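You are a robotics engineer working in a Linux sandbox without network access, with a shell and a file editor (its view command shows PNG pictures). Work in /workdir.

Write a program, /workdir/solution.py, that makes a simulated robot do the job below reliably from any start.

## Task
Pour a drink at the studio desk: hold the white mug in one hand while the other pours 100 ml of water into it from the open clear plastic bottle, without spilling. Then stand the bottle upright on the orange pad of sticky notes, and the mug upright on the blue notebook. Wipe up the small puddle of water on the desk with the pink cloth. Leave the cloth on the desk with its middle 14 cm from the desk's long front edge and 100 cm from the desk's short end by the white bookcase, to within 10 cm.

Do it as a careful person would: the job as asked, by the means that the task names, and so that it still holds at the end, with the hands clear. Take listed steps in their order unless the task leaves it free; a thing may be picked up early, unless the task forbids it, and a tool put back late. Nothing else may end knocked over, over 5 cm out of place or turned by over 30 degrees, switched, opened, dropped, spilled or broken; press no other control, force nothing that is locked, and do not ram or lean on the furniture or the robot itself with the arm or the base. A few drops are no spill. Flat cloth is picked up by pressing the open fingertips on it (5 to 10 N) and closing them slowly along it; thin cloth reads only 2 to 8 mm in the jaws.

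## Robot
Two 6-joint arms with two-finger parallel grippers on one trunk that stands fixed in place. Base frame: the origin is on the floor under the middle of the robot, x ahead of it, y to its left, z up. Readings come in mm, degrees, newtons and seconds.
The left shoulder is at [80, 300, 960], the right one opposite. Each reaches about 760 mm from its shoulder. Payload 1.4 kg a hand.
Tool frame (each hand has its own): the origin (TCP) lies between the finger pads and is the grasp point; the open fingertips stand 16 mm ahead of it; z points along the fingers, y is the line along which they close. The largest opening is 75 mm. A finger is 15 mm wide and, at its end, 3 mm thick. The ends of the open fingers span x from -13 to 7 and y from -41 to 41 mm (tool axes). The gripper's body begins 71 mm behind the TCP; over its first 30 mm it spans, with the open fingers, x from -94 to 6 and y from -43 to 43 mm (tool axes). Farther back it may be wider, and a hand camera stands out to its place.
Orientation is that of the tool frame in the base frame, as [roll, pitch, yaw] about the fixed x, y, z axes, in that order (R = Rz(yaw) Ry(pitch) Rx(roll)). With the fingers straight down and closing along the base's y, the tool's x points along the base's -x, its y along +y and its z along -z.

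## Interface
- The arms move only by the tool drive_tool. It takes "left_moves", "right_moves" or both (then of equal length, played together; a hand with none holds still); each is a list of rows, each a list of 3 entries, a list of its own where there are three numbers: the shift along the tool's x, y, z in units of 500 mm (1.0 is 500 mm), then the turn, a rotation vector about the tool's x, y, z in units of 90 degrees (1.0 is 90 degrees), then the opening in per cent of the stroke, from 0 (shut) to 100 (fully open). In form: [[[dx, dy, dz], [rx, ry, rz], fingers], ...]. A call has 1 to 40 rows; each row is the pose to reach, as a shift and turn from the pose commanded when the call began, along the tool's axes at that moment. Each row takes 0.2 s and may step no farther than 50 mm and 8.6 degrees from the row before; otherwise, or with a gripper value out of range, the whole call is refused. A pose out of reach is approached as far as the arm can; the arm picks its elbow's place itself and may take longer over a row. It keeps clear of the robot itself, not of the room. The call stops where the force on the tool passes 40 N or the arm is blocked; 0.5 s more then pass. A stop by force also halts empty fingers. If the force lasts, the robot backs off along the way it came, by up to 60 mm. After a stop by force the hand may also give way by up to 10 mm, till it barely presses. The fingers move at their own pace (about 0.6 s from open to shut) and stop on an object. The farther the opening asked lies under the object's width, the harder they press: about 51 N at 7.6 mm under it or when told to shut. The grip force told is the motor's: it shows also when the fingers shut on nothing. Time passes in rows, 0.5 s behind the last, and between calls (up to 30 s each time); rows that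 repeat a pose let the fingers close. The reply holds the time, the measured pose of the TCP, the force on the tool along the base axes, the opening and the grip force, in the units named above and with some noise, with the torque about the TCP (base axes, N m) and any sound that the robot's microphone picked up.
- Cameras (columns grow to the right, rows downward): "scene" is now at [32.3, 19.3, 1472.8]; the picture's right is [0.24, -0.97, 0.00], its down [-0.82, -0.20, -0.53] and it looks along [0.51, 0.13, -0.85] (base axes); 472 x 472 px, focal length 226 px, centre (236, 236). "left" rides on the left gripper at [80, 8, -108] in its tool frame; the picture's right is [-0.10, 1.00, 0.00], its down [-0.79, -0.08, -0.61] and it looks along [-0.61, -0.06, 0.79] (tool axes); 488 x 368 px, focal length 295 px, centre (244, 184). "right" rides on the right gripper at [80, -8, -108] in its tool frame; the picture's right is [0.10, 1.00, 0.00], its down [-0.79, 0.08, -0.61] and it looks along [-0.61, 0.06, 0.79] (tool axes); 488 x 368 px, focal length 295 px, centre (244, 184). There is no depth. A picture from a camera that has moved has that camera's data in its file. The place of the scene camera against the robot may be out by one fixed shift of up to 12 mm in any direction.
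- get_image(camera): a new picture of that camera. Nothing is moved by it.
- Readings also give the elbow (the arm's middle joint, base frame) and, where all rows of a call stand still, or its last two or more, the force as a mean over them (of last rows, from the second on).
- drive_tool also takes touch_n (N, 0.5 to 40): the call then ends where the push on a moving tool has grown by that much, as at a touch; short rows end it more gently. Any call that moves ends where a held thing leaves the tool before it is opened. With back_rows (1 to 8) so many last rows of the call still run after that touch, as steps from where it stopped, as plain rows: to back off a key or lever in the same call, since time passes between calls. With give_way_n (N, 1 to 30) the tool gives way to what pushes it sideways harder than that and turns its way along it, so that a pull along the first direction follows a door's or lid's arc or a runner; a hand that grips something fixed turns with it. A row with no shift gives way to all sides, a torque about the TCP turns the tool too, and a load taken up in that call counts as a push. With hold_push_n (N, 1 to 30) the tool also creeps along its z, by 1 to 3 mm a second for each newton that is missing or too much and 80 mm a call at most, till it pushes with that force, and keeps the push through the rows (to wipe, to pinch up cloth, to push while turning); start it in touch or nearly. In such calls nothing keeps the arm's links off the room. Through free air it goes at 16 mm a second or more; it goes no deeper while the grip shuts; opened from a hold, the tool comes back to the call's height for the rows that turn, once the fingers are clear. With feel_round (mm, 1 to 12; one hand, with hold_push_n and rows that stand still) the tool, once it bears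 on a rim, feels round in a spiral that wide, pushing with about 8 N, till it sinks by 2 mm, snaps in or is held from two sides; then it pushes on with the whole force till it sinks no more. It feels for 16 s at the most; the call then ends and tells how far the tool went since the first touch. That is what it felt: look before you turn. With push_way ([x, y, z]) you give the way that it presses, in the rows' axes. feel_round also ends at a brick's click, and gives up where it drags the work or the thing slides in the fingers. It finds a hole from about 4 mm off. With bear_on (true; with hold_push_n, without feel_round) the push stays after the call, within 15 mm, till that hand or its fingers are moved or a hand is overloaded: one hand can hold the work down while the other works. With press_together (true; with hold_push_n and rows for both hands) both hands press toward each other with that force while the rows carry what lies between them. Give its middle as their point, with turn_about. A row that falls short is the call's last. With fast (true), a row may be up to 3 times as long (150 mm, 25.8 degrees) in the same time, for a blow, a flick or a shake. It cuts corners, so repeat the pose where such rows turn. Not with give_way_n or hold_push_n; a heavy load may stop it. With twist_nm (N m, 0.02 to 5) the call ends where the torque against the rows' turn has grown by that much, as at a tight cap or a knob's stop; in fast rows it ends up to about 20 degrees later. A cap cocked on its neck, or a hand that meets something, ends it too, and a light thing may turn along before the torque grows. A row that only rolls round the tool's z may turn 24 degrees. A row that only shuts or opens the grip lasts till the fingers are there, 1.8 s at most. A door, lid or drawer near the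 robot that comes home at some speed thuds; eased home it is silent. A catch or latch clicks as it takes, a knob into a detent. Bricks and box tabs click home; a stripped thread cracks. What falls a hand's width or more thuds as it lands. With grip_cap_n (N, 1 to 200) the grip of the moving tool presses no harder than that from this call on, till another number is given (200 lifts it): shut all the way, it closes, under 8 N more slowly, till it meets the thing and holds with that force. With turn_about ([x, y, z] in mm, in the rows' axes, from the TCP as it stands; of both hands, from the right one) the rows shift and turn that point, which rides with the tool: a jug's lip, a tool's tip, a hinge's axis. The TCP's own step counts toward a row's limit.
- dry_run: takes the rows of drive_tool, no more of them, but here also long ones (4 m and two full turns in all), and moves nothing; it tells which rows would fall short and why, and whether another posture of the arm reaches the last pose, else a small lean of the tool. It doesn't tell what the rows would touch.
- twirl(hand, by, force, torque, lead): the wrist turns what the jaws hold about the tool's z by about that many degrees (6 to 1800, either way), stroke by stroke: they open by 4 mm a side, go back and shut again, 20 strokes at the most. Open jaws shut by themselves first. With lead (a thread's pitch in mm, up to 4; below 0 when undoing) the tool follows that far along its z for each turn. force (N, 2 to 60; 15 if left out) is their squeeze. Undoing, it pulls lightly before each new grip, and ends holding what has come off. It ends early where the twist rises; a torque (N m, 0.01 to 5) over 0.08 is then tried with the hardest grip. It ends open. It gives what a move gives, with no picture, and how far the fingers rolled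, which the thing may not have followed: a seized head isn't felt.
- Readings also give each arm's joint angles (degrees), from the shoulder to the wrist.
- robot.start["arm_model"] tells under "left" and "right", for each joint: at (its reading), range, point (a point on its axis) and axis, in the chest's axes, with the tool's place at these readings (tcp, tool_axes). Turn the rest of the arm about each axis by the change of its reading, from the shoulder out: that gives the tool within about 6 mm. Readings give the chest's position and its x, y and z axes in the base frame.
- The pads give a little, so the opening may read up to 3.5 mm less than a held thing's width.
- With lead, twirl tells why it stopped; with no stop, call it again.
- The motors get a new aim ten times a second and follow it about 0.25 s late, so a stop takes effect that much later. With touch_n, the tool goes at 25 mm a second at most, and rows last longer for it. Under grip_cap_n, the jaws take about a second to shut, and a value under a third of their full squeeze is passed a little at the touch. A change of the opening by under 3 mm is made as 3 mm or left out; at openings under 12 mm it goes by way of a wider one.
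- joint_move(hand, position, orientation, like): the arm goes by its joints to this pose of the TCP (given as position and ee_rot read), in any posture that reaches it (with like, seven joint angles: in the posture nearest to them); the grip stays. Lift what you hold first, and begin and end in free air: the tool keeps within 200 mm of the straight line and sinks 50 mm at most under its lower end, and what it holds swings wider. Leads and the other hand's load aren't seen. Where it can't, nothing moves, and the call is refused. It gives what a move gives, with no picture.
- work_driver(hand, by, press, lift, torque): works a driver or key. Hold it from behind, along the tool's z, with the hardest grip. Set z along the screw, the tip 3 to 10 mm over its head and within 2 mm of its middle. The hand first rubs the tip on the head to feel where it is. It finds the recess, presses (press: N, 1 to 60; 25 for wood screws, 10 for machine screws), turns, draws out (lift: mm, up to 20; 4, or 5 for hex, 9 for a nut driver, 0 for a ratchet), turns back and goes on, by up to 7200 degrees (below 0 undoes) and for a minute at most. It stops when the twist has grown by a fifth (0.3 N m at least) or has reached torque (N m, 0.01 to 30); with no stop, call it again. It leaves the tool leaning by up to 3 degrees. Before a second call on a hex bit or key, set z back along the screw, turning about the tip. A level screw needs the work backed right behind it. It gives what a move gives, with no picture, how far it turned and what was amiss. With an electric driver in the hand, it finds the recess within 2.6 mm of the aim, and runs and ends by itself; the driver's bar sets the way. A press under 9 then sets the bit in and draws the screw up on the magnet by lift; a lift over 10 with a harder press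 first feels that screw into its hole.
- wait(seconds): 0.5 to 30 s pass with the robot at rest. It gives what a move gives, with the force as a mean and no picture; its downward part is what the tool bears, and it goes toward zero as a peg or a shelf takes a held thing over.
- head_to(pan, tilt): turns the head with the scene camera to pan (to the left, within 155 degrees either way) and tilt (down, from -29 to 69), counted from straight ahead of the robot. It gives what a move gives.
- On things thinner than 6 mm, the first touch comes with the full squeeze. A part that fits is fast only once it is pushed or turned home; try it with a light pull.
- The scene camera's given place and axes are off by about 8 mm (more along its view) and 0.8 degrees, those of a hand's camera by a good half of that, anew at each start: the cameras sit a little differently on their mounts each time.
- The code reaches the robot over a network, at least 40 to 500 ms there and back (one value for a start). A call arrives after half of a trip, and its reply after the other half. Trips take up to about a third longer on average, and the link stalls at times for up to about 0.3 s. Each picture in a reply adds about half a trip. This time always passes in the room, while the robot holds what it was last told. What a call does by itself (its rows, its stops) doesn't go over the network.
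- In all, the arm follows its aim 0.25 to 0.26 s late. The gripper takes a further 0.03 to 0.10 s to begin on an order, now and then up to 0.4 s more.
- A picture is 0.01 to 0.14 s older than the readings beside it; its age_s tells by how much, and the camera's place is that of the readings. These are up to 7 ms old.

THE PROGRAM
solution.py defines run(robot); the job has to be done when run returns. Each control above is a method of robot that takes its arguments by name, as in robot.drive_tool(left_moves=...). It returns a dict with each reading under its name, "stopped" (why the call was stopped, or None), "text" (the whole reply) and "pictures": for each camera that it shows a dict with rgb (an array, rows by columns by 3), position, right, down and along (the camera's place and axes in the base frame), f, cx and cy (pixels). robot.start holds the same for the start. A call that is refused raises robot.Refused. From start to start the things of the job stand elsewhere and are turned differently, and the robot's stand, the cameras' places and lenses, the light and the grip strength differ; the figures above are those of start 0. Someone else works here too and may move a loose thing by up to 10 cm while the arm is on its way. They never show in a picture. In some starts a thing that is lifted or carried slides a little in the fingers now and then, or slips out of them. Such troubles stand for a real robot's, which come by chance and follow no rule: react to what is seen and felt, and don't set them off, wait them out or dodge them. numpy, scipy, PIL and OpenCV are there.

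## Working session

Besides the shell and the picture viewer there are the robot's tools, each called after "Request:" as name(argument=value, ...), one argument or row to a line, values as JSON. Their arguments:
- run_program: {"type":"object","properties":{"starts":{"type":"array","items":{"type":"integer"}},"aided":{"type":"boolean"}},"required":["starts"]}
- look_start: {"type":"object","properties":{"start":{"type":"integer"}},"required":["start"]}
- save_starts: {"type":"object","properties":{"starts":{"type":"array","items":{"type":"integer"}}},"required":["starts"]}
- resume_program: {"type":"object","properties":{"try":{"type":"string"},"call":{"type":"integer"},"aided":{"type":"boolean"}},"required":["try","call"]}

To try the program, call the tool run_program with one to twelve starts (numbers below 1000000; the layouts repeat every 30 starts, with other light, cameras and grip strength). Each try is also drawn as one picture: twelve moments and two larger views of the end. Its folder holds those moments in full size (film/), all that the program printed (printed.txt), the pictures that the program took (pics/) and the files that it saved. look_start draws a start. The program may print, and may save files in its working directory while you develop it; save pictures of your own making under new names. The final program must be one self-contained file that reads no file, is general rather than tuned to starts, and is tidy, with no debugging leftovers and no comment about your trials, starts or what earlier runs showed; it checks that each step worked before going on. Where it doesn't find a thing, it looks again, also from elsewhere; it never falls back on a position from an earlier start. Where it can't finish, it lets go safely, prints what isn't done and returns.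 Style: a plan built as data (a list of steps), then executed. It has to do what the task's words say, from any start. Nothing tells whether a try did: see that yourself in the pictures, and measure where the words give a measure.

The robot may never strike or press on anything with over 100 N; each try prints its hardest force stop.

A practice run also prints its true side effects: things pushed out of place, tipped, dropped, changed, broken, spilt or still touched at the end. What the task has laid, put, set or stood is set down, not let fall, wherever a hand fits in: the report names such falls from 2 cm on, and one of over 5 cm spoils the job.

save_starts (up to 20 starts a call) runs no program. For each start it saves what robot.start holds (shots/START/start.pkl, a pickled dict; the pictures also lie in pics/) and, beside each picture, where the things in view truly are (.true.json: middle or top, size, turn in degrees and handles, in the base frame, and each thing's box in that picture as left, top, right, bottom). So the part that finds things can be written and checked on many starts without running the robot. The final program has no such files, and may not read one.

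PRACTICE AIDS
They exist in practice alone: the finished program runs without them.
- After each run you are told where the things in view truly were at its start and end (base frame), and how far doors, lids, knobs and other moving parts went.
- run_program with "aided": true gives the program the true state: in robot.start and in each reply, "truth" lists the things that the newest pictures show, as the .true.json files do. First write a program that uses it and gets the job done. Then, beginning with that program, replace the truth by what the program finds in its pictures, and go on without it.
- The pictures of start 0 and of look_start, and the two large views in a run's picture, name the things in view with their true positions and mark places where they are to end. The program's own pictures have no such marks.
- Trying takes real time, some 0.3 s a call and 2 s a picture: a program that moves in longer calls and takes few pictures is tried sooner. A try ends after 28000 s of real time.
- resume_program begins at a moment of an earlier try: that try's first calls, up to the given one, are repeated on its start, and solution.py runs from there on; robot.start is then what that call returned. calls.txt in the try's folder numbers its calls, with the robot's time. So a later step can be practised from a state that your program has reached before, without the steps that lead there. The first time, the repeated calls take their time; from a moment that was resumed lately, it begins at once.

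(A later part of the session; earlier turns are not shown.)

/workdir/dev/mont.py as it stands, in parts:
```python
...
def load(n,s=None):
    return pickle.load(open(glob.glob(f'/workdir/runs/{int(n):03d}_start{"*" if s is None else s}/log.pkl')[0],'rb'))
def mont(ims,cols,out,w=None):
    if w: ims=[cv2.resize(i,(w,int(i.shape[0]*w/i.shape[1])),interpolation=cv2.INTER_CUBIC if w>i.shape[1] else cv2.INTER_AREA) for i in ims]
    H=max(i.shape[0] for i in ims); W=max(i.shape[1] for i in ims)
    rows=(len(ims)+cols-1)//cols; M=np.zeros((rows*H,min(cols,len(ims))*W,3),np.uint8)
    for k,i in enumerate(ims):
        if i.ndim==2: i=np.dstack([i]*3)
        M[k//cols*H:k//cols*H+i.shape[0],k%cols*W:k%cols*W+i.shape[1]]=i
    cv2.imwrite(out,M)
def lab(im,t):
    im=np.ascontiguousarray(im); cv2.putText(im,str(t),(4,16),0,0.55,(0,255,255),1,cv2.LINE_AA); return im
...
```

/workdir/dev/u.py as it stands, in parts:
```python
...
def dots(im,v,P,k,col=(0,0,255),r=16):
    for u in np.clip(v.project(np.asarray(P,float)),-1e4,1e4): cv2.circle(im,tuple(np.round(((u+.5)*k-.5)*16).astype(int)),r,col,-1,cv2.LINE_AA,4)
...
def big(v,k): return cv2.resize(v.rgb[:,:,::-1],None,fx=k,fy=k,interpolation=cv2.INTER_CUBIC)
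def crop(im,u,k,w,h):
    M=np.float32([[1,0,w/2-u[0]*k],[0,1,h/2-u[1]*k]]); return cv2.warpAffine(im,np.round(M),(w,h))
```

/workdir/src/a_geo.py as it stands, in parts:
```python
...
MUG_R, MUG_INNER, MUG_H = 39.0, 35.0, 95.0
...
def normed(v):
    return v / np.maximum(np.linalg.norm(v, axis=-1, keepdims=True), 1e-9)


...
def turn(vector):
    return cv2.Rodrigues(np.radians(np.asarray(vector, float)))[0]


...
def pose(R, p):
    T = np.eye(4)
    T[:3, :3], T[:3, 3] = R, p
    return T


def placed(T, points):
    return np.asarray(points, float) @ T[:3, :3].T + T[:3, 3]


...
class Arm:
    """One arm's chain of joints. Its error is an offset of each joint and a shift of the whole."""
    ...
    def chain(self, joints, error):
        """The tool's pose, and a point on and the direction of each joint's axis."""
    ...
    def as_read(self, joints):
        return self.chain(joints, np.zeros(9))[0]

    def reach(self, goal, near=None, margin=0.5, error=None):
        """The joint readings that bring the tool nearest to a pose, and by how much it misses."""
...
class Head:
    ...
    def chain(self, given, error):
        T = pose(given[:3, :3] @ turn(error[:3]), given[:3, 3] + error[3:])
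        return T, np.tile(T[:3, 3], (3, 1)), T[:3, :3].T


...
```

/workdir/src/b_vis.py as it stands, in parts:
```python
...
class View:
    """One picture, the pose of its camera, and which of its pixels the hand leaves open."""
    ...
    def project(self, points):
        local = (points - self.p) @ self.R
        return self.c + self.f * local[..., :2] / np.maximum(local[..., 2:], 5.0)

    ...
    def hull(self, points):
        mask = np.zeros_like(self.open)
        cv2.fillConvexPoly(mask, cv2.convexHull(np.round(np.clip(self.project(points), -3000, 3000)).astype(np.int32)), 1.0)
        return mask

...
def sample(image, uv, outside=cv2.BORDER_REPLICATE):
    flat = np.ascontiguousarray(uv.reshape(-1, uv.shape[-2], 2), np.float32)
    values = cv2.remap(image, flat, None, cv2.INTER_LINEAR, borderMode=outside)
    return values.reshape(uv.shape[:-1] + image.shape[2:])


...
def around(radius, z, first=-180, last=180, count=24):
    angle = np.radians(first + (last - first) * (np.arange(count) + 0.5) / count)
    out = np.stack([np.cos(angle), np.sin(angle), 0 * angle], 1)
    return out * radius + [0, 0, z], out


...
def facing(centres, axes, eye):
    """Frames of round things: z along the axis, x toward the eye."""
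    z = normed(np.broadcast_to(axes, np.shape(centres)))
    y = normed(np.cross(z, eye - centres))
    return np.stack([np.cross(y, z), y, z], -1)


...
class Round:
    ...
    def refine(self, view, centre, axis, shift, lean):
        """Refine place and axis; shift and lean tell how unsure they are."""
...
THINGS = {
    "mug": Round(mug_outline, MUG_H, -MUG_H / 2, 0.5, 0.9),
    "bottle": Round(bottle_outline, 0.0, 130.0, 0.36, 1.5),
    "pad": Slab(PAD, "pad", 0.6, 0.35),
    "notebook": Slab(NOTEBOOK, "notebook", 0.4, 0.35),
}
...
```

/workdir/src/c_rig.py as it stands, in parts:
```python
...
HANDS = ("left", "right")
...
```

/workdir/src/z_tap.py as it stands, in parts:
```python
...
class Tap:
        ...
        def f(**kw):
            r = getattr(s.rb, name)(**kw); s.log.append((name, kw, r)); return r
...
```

View /workdir/v/m2.png

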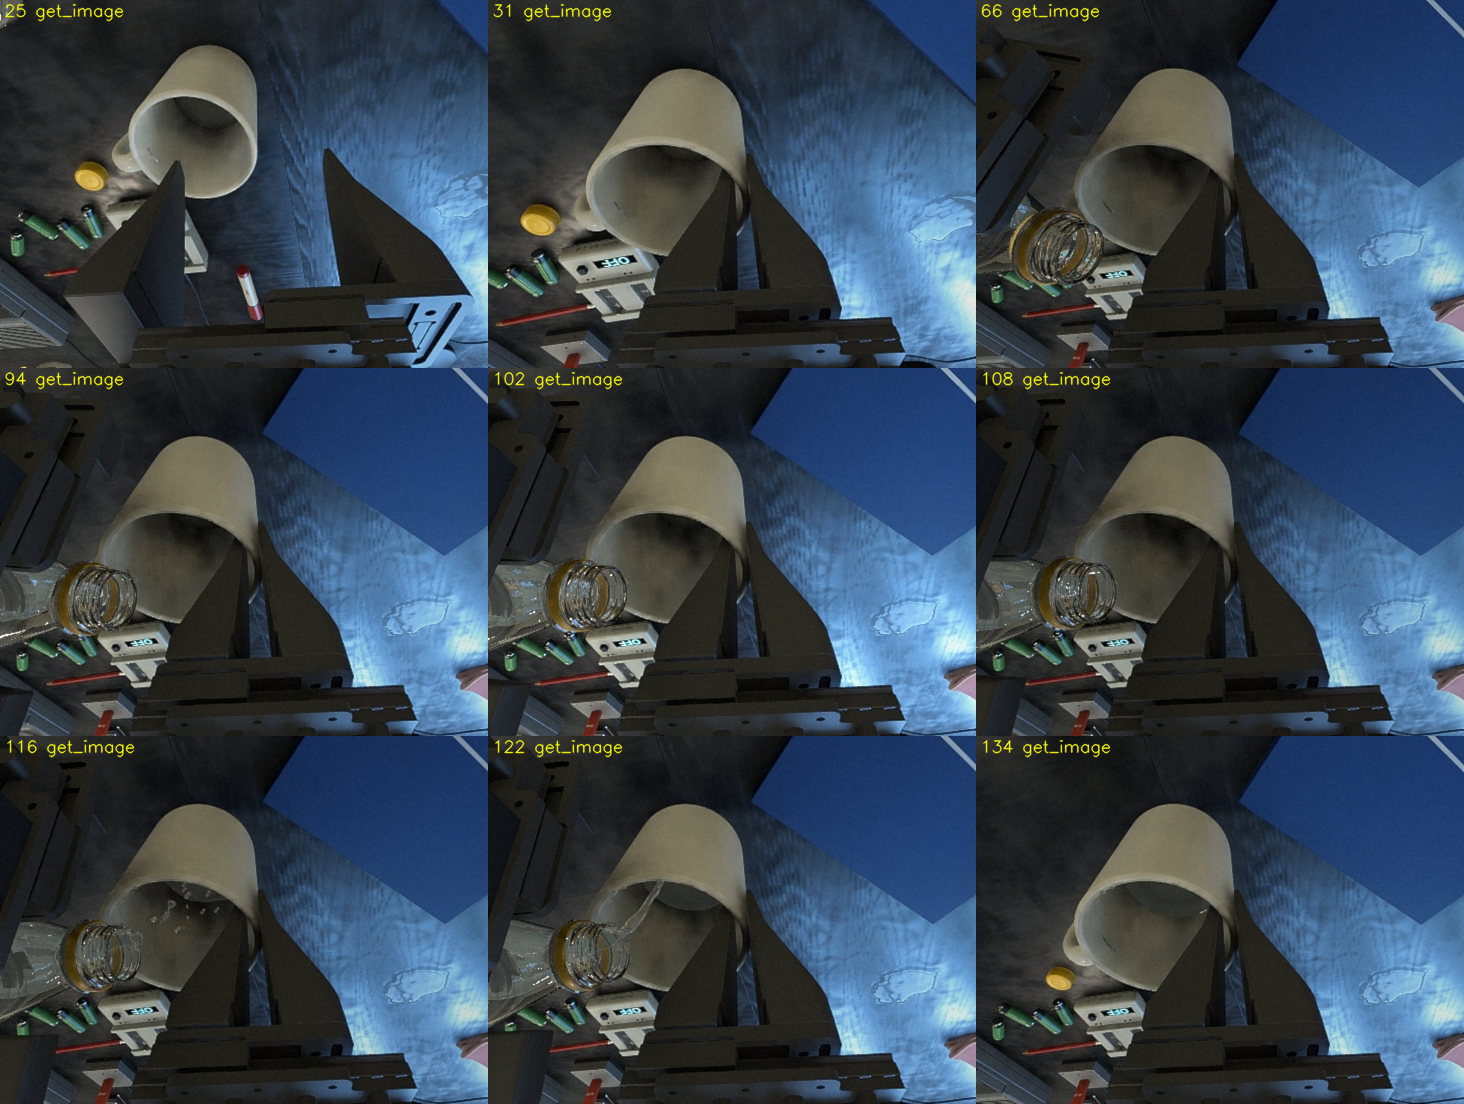

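View /workdir/v/m.png

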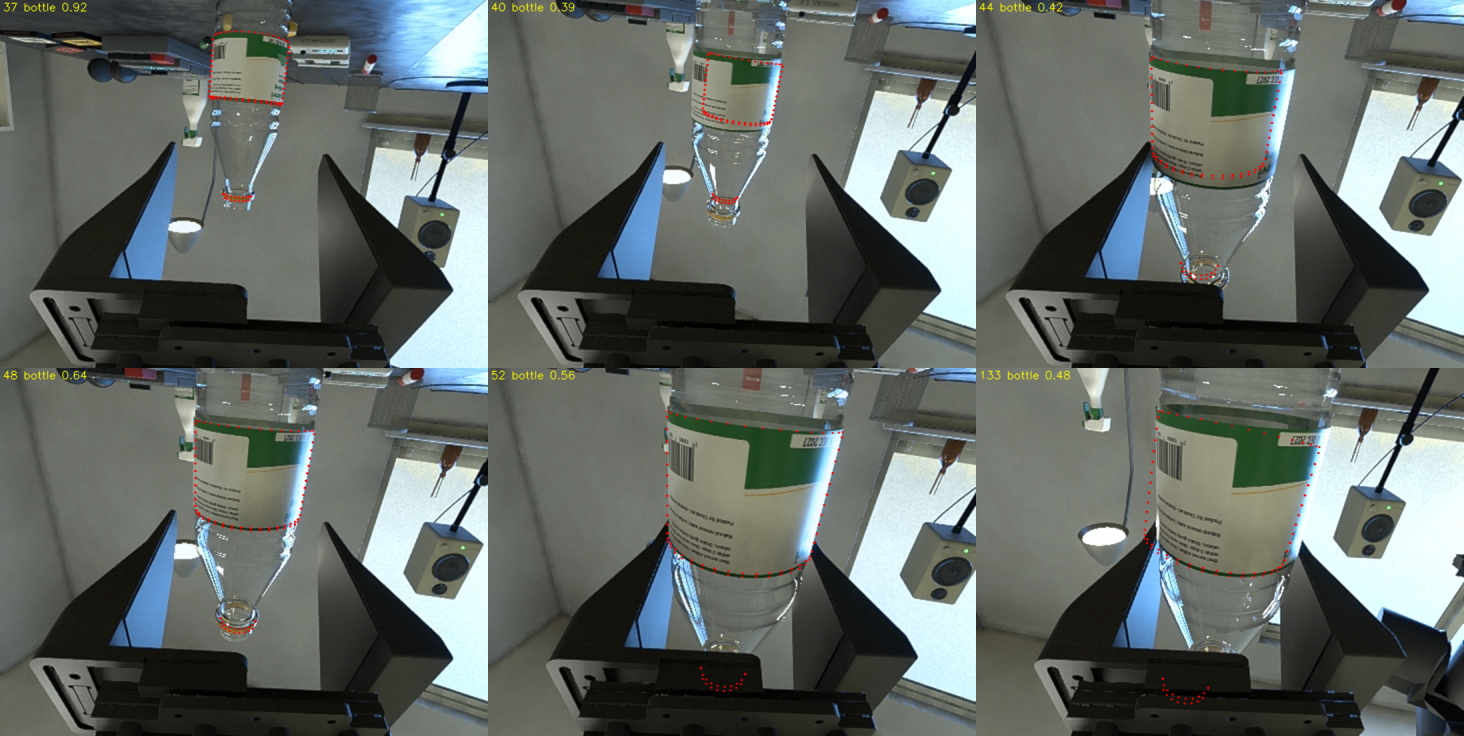

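```bash
cd /workdir; cat > dev/lag.py <<'E'
exec(open('/workdir/dev/u.py').read())
def lags(L,h):
    arm=Arm(L[0][2],h); aim=arm.home_tool.copy(); qa=arm.home.copy(); out=[]
    for i,(n,kw,r) in enumerate(L):
        if n.startswith('drive_tool') and kw.get(h+'_moves'):
            d,w,_=kw[h+'_moves'][-1]; aim=aim@pose(turn(np.array(w)*90),np.array(d)*500)
            q=np.array(r[h+'_joint angles'])[Arm.TURNING]; q1=arm.reach(aim,q,-5)[0]
            out.append((i,q1-qa,q-q1,arm.as_read(q)[:3,3]-aim[:3,3],r[h+'_ft_force'],r['stopped'])); qa=q1
    return out
if __name__=='__main__':
  for h in sys.argv[2].split(','):
    print(h)
    for o in lags(load(*sys.argv[1].split('.')),h)[:int(sys.argv[3])]: print(*o[:5],o[5] or '')
E
python3 dev/lag.py 6 left,right 28
cat > /tmp/a.py <<'E'
exec(open('/workdir/dev/u.py').read())
L=load(6); ims=[]
for i in (94,108,113,116,119,122,127,134):
    im=L[i][2]['pictures']['left']['rgb'][125:225,135:265,::-1]
    im=cv2.resize(np.clip((im.astype(float)-15)*3.2,0,255).astype(np.uint8),None,fx=3,fy=3,interpolation=cv2.INTER_CUBIC); ims.append(lab(im,i))
mont(ims,4,'v/m.png')
E
python3 /tmp/a.py
```

```text
left
1 [-24.9 -10.5 -11.2  20.9  -0.3   0.2] [ 0.3  0.2  1.  -0.7  0.2  0.3] [-0.2 -1.5 -5.3] [-0.7, -0.3, -3.1] 
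14 [ 45.2  24.4 -41.1   6.1  -4.7 -28.8] [-0.1 -1.1  1.2 -0.2  0.2  0.4] [-2.7  2.4  2.4] [-6.8, 3.5, -3.5] 
16 [ 8.2  1.   0.1 -0.8  9.3 57. ] [-0.3 -0.3 -0.3  0.5 -0.3 -0.3] [-0.8  2.1  3.5] [-6.0, 4.8, -3.8] 
18 [ -3.9  -1.4   2.5  -0.6  -4.3 -27.9] [ 0.2  0.6 -0.6  0.3  0.3  0. ] [ 0.7 -1.  -2.1] [9.7, -5.9, 3.9] 
20 [ -7.9  13.7 -10.1   0.   -2.   54.3] [ 0.3  0.5 -1.7  1.2  0.2 -0.4] [-1.1 -1.1  2.9] [-7.7, 2.5, -2.9] 
22 [-0.1 10.1 -3.8 -0.5  0.2 -0.2] [ 0.2  0.3 -2.7  1.7 -0.  -0.2] [ 0.5 -1.8  9.3] [-1.6, 0.3, 1.0] 
23 [ 0.1  0.2  1.1 -0.6  0.3 -0.2] [ 0.2  0.7 -1.2  1.  -0.2 -0.2] [-1.8 -2.1  0.1] [-9.0, 1.4, -1.5] 
24 [-0.  -0.6 -1.   0.5  0.2 -0.1] [ 0.2  0.5 -1.1  0.7 -0.3  0.1] [-0.5 -2.3  0.9] [-0.2, -0.3, -1.1] 
26 [-0.   4.8  1.2 -3.6  0.1 -0.6] [ 0.3  0.  -0.7  0.7 -0.1  0.1] [-1.4 -2.9  2.8] [-11.1, 2.8, -1.2] 
28 [-0. -0.  0. -0. -0.  0.] [ 0.2 -0.2  0.6 -0.5 -0.2  0.1] [-0.7 -2.5 -1.2] [0.6, 0.3, 0.3] 
30 [-0.1 -7.8  8.  -0.2 -0.  -0.1] [ 0.3  1.3  1.8 -1.   0.3  0.1] [ -5.4   0.1 -17.9] [10.3, -3.5, -3.4] 
32 [ -8.6 -56.9  83.3 -29.7  -1.4 -14.8] [0.5 1.2 0.3 0.3 1.5 0.6] [-4.1  2.6 -6.3] [1.9, -2.1, -2.9] 
56 [ 14.5  31.2 -42.1  10.5  -0.   18.9] [-0.2 -0.   1.4  0.1  1.2 -0.5] [-5.5  7.8 -6.6] [-5.7, 3.4, -3.5] 
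57 [ 0.3  1.5 -0.7 -0.2 -0.3  0.9] [-0.3  0.1  1.2  0.4  1.  -0.6] [-5.5  8.2 -6. ] [-6.4, 3.5, -3.3] 
right
2 [-35.3 -10.9 -11.7  21.6   0.4   0.2] [ 0.4  0.7  0.7 -0.3  0.1  0.3] [ 0.3  2.4 -6.1] [0.5, 0.3, -3.8] 
6 [ 75.   -7.5   7.8 -24.3  19.9  36.2] [-0.   0.7 -0.4  0.3 -0.3 -0.4] [ 0.4  1.  -2.4] [2.5, 1.8, 1.9] 
8 [-31.4  -0.3   0.7  -0.7 -38.9 -72.4] [ 0.2  0.5 -0.4  0.2  0.4  0.4] [ 0.6  0.3 -1.5] [3.5, 0.8, 1.1] 
10 [15.6 -8.5 10.1 -7.7 18.8 35.8] [-0.2  0.5 -0.3  0.6 -0.4 -0.3] [-0.3 -0.7 -1.7] [-0.2, -0.6, -0.8] 
12 [-59.2  18.  -18.6  33.2   0.2   6.4] [ 0.3 -0.6  0.6 -0.5  0.2 -0.1] [0.1 1.2 0.6] [-3.2, 3.6, -1.5] 
34 [ 56.7 -14.1  15.1 -31.2  -0.6  -1.9] [-0.2  0.4 -0.4  0.6 -0.2 -0.1] [-0.4 -0.9 -0.7] [4.1, 0.9, 2.0] 
35 [  0.6   1.5  50.1 -87.3   0.2   0.2] [ 0.1 -0.6 -0.4  0.8 -0.   0.4] [0.6 1.  4. ] [0.4, -0.8, 2.6] 
36 [-0.2  0.4  0.4 -0.  -0.2 -0.3] [ 0.2 -0.4 -0.4  0.3  0.2  0.4] [1.9 1.5 4.6] [0.2, -0.2, 2.5] 
38 [ -0.1  26.7   2.4 -43.6  -0.4   0.5] [ 0.1 -0.4  0.1  0.8  0.1  0.1] [-0.9 -0.  -0.5] [-1.3, -0.4, 2.7] 
39 [ 0.2 -0.3 -0.4 -0.4  0.3  0.2] [-0.1 -0.2  0.4  0.4 -0.3 -0.1] [-2.7 -1.1 -2.2] [-0.5, 0.7, 0.1] 
41 [  1.2   7.4 -22.1  14.5   0.3   0.4] [-0.3 -0.6  0.1 -0.1 -0.1 -0.3] [ 1.8 -2.2  5.2] [-4.5, -1.5, 3.9] 
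42 [ 0.3  0.5  0.4  0.3 -0.1  0.3] [-0.4 -0.7 -0.2 -0.4 -0.2 -0.4] [ 4.2 -2.1  8.4] [-1.6, -1.6, -1.0] 
43 [0.1 0.  0.3 0.3 0.  0.1] [-0.5 -0.6 -0.5 -0.5 -0.1 -0.4] [ 6.3 -2.2 10.4] [1.3, -0.7, 3.1] 
45 [-0.9 -2.9  7.1 -3.7 -0.1 -0. ] [ 0.   0.6  0.   0.3 -0.1 -0.2] [-1.9 -0.3 -6.2] [1.6, 1.9, 1.4] 
46 [-0.5 -1.2 -0.5 -0.9 -0.  -0.2] [-0.   0.3  0.4  0.7 -0.3  0.1] [-3.8 -0.8 -7.1] [-0.8, 1.4, 0.4] 
47 [ 0.1  0.3 -0.4 -0.4  0.2 -0.2] [-0.1 -0.1  0.6  0.6 -0.4  0.3] [-4.1 -1.1 -5.3] [-2.5, -0.5, 0.0] 
49 [ -0.1   5.8 -13.5   7.8  -0.   -0.3] [ 0.1 -0.6  0.8 -1.1  0.   0.5] [-1.9  0.6  4.7] [-3.2, -2.2, 1.1] 
51 [ 0. -0. -0.  0.  0. -0.] [ 0.2 -0.6  0.6 -0.6 -0.1  0.1] [-2.   1.6  3.9] [-3.5, -0.9, 0.9] 
53 [ 0.  -5.9 -0.   6.   0.   0. ] [ 0.1  1.8  0.3  1.6 -0.2  0.1] [ -7.3  -1.4 -25.5] [1.7, 0.0, -4.8] 
55 [ -4.1  -3.    1.4  -2.7 -15.5  -1.6] [0.2 1.8 0.5 3.4 0.4 0.1] [ -8.6  -2.2 -32.9] [3.3, 2.1, -4.5] 
60 [ 11.   -5.1  -1.2  20.7   9.  -68.4] [-0.2  1.8  1.4  2.4 -0.7  1.8] [-13.3  -5.9 -35.8] [-0.2, -0.8, -5.2] 
63 [ 9.5  1.  -1.9  2.3 11.7 -4.2] [-0.2  0.4  1.3  2.9 -1.3  1.7] [-10.8  -6.1 -24.7] [-2.2, -2.7, -0.5] 
64 [ 0.2  1.  -0.1  0.1  0.2  1. ] [-0.3 -0.   1.2  2.8 -1.4  1.4] [ -9.9  -5.9 -19.7] [-2.1, -2.5, -0.6] 
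65 [0.1 0.4 0.1 0.1 0.1 0.3] [-0.1  0.4  1.1  2.9 -0.9  1.3] [-10.6  -5.7 -22.1] [-0.6, -1.2, -3.4] 
69 [ 0.  0. -0.  0.  0. -2.] [-0.1  0.4  1.1  2.9 -0.9  1.9] [-10.7  -5.6 -22.5] [-1.8, -2.3, -3.0] 
72 [-0.  0.  0. -0. -0. -2.] [-0.2  0.4  1.   2.9 -0.7  1.8] [ -9.4  -6.6 -21.8] [-1.7, -1.6, -2.6] 
75 [ 0. -0. -0.  0.  0. -2.] [-0.1  0.5  1.   2.9 -0.8  1.9] [-10.1  -5.6 -22.8] [-1.3, -1.5, -1.4] 
78 [-0.  0.  0. -0. -0. -1.] [-0.1  0.5  1.   2.9 -0.7  1.8] [ -9.9  -5.9 -22.7] [-1.3, -1.6, -1.7] 
```

View /workdir/v/m.png

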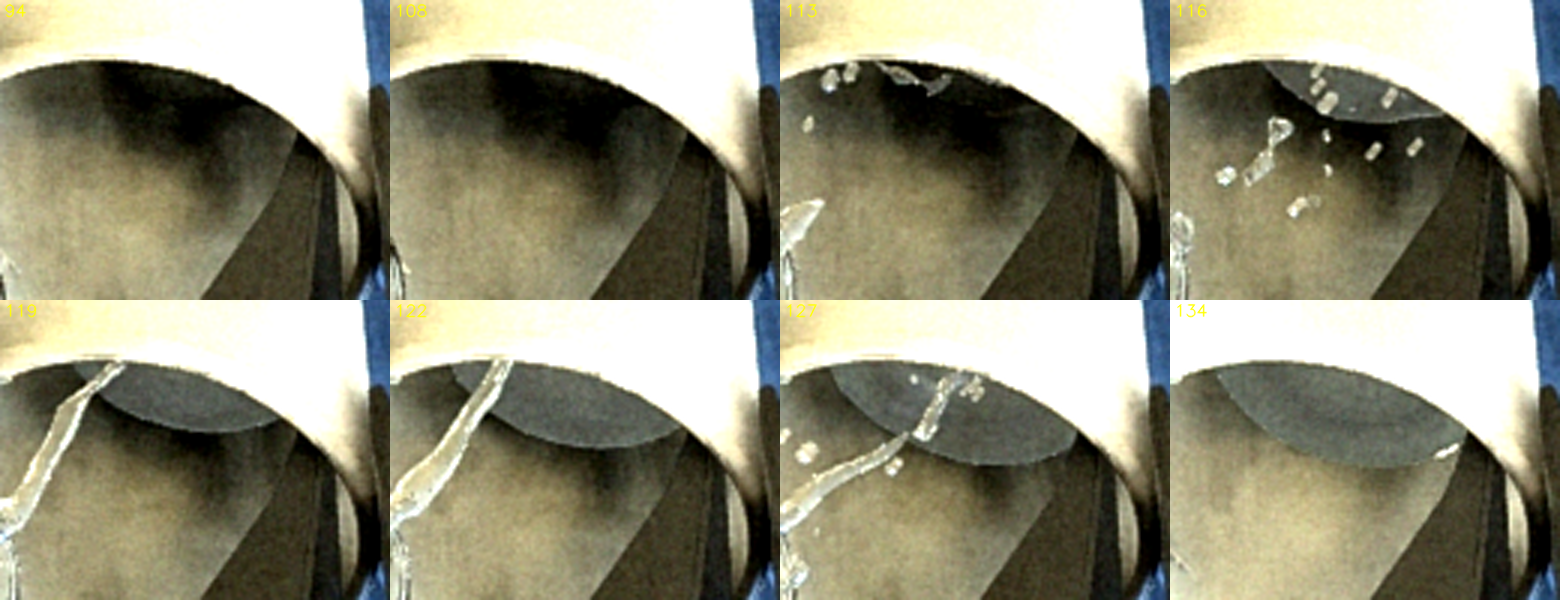

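```bash
cd /workdir; cat > /tmp/a.py <<'E'
exec(open('/workdir/dev/lag.py').read().split("if __name__")[0])
np.set_printoptions(precision=2)
for run,s in ((6,0),(5,5),(5,7),(5,20),(4,1),(4,11),(4,23)):
  L=load(run,s)
  for h in HANDS:
    arm=Arm(L[0][2],h); X=[];Y=[];D=[]
    for i,dq,lag,_,F,st in lags(L,h):
        r=L[i][2]; q=np.array(r[h+'_joint angles'])[Arm.TURNING]
        if abs(q[3])>85: continue
        T,P,A=arm.chain(q,np.zeros(9)); tau=np.cross(A,T[:3,3]-P)@np.array(F)/1000+A@np.array(r[h+'_wrist_torque'])
        X.append(tau);Y.append(lag);D.append(dq)
    X,Y,D=map(np.array,(X,Y,D))
    if len(X)<4: continue
    c=[np.polyfit(X[:,j],Y[:,j],1) for j in range(6)]; res=[np.std(Y[:,j]-np.polyval(c[j],X[:,j])) for j in range(6)]
    print(run,s,h,len(X),'deg/Nm',np.array(c)[:,0],'res',np.array(res))
    if run==5:
        m=np.abs(D)>3; f=[np.polyfit(np.sign(D[m[:,j],j]),Y[m[:,j],j],1) for j in range(6)]
        print('     fric',np.array(f)[:,0],'bias',np.array(f)[:,1],'res',np.array([np.std(Y[m[:,j],j]-np.polyval(f[j],np.sign(D[m[:,j],j]))) for j in range(6)]))
E
python3 /tmp/a.py
```

```text
6 0 left 7 deg/Nm [ 0.25 -0.25 -0.12  0.29  1.33  0.93] res [0.26 0.54 0.73 0.34 0.6  0.29]
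6 0 right 44 deg/Nm [ 0.24  0.47  0.49  1.78 -0.58  5.84] res [0.17 0.44 0.3  1.06 0.44 0.35]
5 5 left 24 deg/Nm [ 0.37 -0.76  0.28 -0.2  -0.79 -0.28] res [0.18 0.43 0.34 0.42 0.33 0.41]
     fric [-0.16 -0.58 -0.47 -0.43 -0.3  -0.35] bias [ 0.01 -0.    0.03  0.06  0.03  0.02] res [0.13 0.16 0.25 0.23 0.19 0.2 ]
5 5 right 24 deg/Nm [-0.04 -0.71  0.26 -0.23  0.48  0.72] res [0.18 0.3  0.29 0.35 0.28 0.33]
     fric [-0.1  -0.43 -0.38 -0.33 -0.29 -0.3 ] bias [-0.04 -0.04  0.01  0.09 -0.06 -0.05] res [0.15 0.15 0.28 0.25 0.1  0.17]
5 7 left 24 deg/Nm [ 0.3  -0.54  0.2  -0.16 -0.09  0.42] res [0.23 0.45 0.38 0.32 0.29 0.38]
     fric [-0.25 -0.61 -0.43 -0.32 -0.29 -0.38] bias [ 0.01  0.01  0.09  0.01 -0.06  0.1 ] res [0.07 0.16 0.34 0.24 0.1  0.12]
5 7 right 24 deg/Nm [ 0.26 -0.22  0.18 -0.07 -0.09 -1.4 ] res [0.21 0.57 0.44 0.49 0.38 0.32]
     fric [-0.25 -0.53 -0.32 -0.36 -0.38 -0.35] bias [ 0.02  0.09 -0.05  0.08 -0.    0.  ] res [0.07 0.29 0.42 0.38 0.14 0.12]
5 20 left 26 deg/Nm [ 0.23 -0.59  0.21 -0.05  0.85  0.46] res [0.17 0.47 0.36 0.93 0.32 0.33]
     fric [-0.17 -0.56 -0.42 -0.44 -0.3  -0.29] bias [ 0.03  0.04  0.09 -0.14 -0.03  0.09] res [0.13 0.17 0.24 0.86 0.21 0.18]
5 20 right 24 deg/Nm [ 0.3  -0.48  0.24 -0.17  0.55  0.68] res [0.25 0.54 0.49 0.4  0.35 0.38]
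     fric [-0.22 -0.6  -0.4  -0.35 -0.34 -0.35] bias [ 0.04  0.07 -0.13  0.08  0.05  0.03] res [0.17 0.25 0.46 0.27 0.16 0.19]
4 1 left 10 deg/Nm [ 0.3  -0.64  0.17  0.01 -0.26 -0.42] res [0.19 0.34 0.18 0.23 0.13 0.18]
4 1 right 4 deg/Nm [ 0.16  1.17  0.09  0.16 -1.24 -2.68] res [0.2  0.33 0.43 0.27 0.14 0.05]
4 11 left 11 deg/Nm [ 0.36  0.14  0.26  0.06 -0.25 -0.27] res [0.24 0.57 0.25 0.19 0.12 0.34]
4 11 right 4 deg/Nm [ 0.4   0.74  1.1   0.58 -0.28  1.03] res [0.2  0.3  0.22 0.58 0.15 0.11]
4 23 left 11 deg/Nm [ 0.23 -0.02  0.15  0.11 -0.69 -1.44] res [0.2  0.52 0.31 0.34 0.17 0.24]
4 23 right 4 deg/Nm [ 0.5   0.9   0.61 -0.95 -0.87 -0.58] res [0.14 0.3  0.38 0.31 0.19 0.13]
```

```bash
cd /workdir; cat > /tmp/a.py <<'E'
exec(open('/workdir/dev/u.py').read())
L=load(6); N=pickle.load(open('runs/006_start0/notes.pkl','rb'))
P=[(i,d) for i,t,d in N if t=='pour']
d=P[0][1]; M=d['mug']; T=d['T']
def prof(v,rim,axis,feat,R=35.):
    F=facing(rim,axis,v.p); hs=np.arange(0,60,.25)
    ring,out=around(R,0,100,260,60); ring=ring@F.T
    pts=rim+(hs[:,None,None]-MUG_H)*axis+ring-ring[:,2:]*axis/axis[2]
    free=v.open*v.hull(around(MUG_INNER-1.5,0,count=48)[0]@F.T+rim)
    uv=v.project(pts); step=normed(np.gradient(uv,axis=1))[...,::-1]*(1,-1); step*=np.sign((step*(v.project(pts-axis)-uv)).sum(-1,keepdims=True))*1.2
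    sm=np.log(cv2.GaussianBlur(v.rgb.astype(np.float32),(0,0),0.8)+12); im=(sm@np.float32(feat)).astype(np.float32)
    rise=sample(im,uv+step)-sample(im,uv-step); seen=sample(free,uv)
    return hs,(np.clip(rise,-.08,.08)*seen).sum(1)/(8+seen.sum(1)),seen.sum(1)
rows=[]
for i in (66,94,108,113,116,119,122,127,130,134):
    v=View(L[i][2]['pictures']['left'],T,'left',None); tool=M@np.linalg.inv(pose(np.diag([1,-1,-1.]),[0,0,0]))
    f=THINGS['mug'].refine(v,M[:3,3],M[:3,2],3,2)
    s=f'{i} {f.score:.2f} {f.centre} {f.axes[:2,2]*57.3}'
    for feat in ((0,0,1),(-.6,0,1),(-1,0,1)):
        hs,p,n=prof(v,M[:3,3],M[:3,2],feat); k=np.argmax(p); o=p[np.abs(hs-hs[k])>4].max(); s+=f' | {hs[k]:.1f} {p[k]:.3f} ({o:.3f}) n{n[k]:.0f}'
    print(s)
    if i in (66,94): hs,p,n=prof(v,M[:3,3],M[:3,2],(.3,.4,.3)); print((p[:64:2]*1000).round().astype(int))
v=L[134][2]['pictures']['left']['rgb']; print(v[172:186:1,205:215].mean(1).round().astype(int).tolist())
E
python3 /tmp/a.py; python3 dev/mont.py 6 scene 3 472 "[59,61,67,109,123,135]"
```

```text
66 0.62 [440.4  80.2 881.5] [-0.1  0.9] | 1.0 0.055 (0.007) n19 | 1.8 0.034 (0.001) n20 | 5.2 0.024 (0.013) n23
[ 52  54  54  51  45  41  38  36  30  22   9 -10 -29 -42 -49 -50 -47 -44 -42 -41 -40 -39 -40 -39 -39 -39 -41 -42 -42 -43 -43 -43]
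94 0.61 [439.8  81.2 882.2] [-0.3  1.7] | 0.2 0.049 (0.005) n18 | 0.2 0.025 (0.007) n18 | 4.0 0.012 (0.011) n22
[ 50  50  48  41  32  26  21  17  12   1 -15 -30 -40 -47 -51 -48 -44 -41 -40 -40 -40 -41 -40 -38 -37 -36 -35 -36 -39 -42 -43 -40]
108 0.57 [440.5  79.7 881.2] [0.1 0.5] | 0.2 0.051 (0.001) n18 | 0.0 0.028 (0.001) n18 | 28.8 0.013 (0.010) n42
113 0.57 [440.3  79.5 881.5] [0.1 0.3] | 5.5 0.036 (0.020) n24 | 3.8 0.031 (0.016) n22 | 2.8 0.018 (0.016) n21
116 0.55 [440.5  79.7 881. ] [0.1 0.5] | 11.5 0.063 (0.040) n29 | 11.0 0.063 (0.011) n29 | 11.2 0.046 (0.012) n29
119 0.54 [440.4  79.6 881.3] [0.  0.4] | 16.0 0.063 (0.028) n33 | 15.5 0.062 (0.014) n32 | 16.2 0.052 (0.010) n33
122 0.56 [440.5  79.9 880.9] [0.  0.7] | 23.2 0.063 (0.037) n38 | 22.8 0.062 (0.009) n38 | 22.0 0.051 (0.016) n37
127 0.56 [440.5  79.6 880.7] [0.1 0.3] | 27.5 0.062 (0.031) n41 | 27.8 0.063 (0.016) n42 | 28.2 0.056 (0.014) n42
130 0.67 [440.4  79.7 881.3] [0.1 0.5] | 28.8 0.058 (0.025) n42 | 29.0 0.065 (0.011) n42 | 29.2 0.062 (0.010) n42
134 0.69 [440.4  79.7 881.4] [0.1 0.5] | 28.8 0.051 (0.024) n42 | 29.0 0.063 (0.011) n42 | 29.2 0.061 (0.009) n42
[[47, 49, 45], [48, 50, 46], [49, 51, 46], [49, 50, 46], [47, 49, 45], [47, 48, 44], [47, 49, 44], [47, 49, 43], [46, 46, 40], [42, 41, 34], [43, 42, 34], [44, 42, 34], [46, 44, 36], [46, 45, 36]]
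6
```

View /workdir/v/m.png

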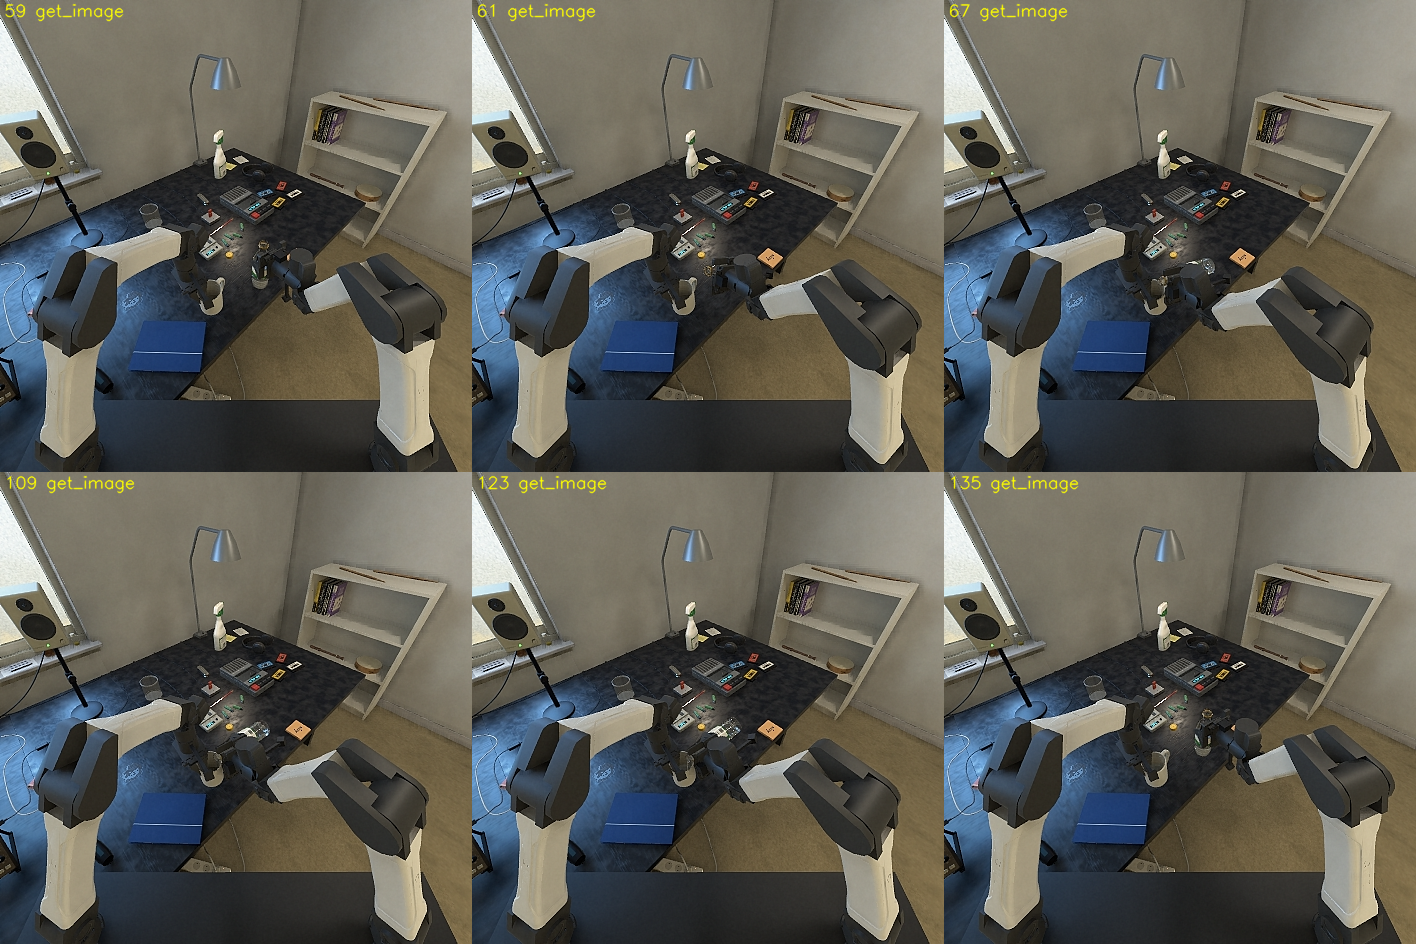

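```bash
cd /workdir; cat > /tmp/a.py <<'E'
exec(open('/workdir/dev/u.py').read())
L=load(6); N=pickle.load(open('runs/006_start0/notes.pkl','rb'))
P=dict((i,d) for i,t,d in N if t=='pour'); ims=[]
for i in (66,94,122):
    d=P[i]; v=View(L[i][2]['pictures']['left'],d['T'],'left',None); im=np.clip(big(v,3.).astype(float)*1.7,0,255).astype(np.uint8); B=d['bottle']
    for r,z in ((13.2,198.5),(13.2,202),(12,213)): dots(im,v,placed(B,around(r,z,count=30)[0]),3)
    ims.append(lab(crop(im,v.project(placed(B,(0,0,200))),3,488,368),i))
for i in (62,130): ims.append(lab(L[i][2]['pictures']['left']['rgb'][:,:,::-1].copy(),i))
ims.append(lab(L[110][2]['pictures']['right']['rgb'][:,:,::-1].copy(),110))
mont(ims,3,'v/m.png')
E
python3 /tmp/a.py
```

```text
(no output)
```

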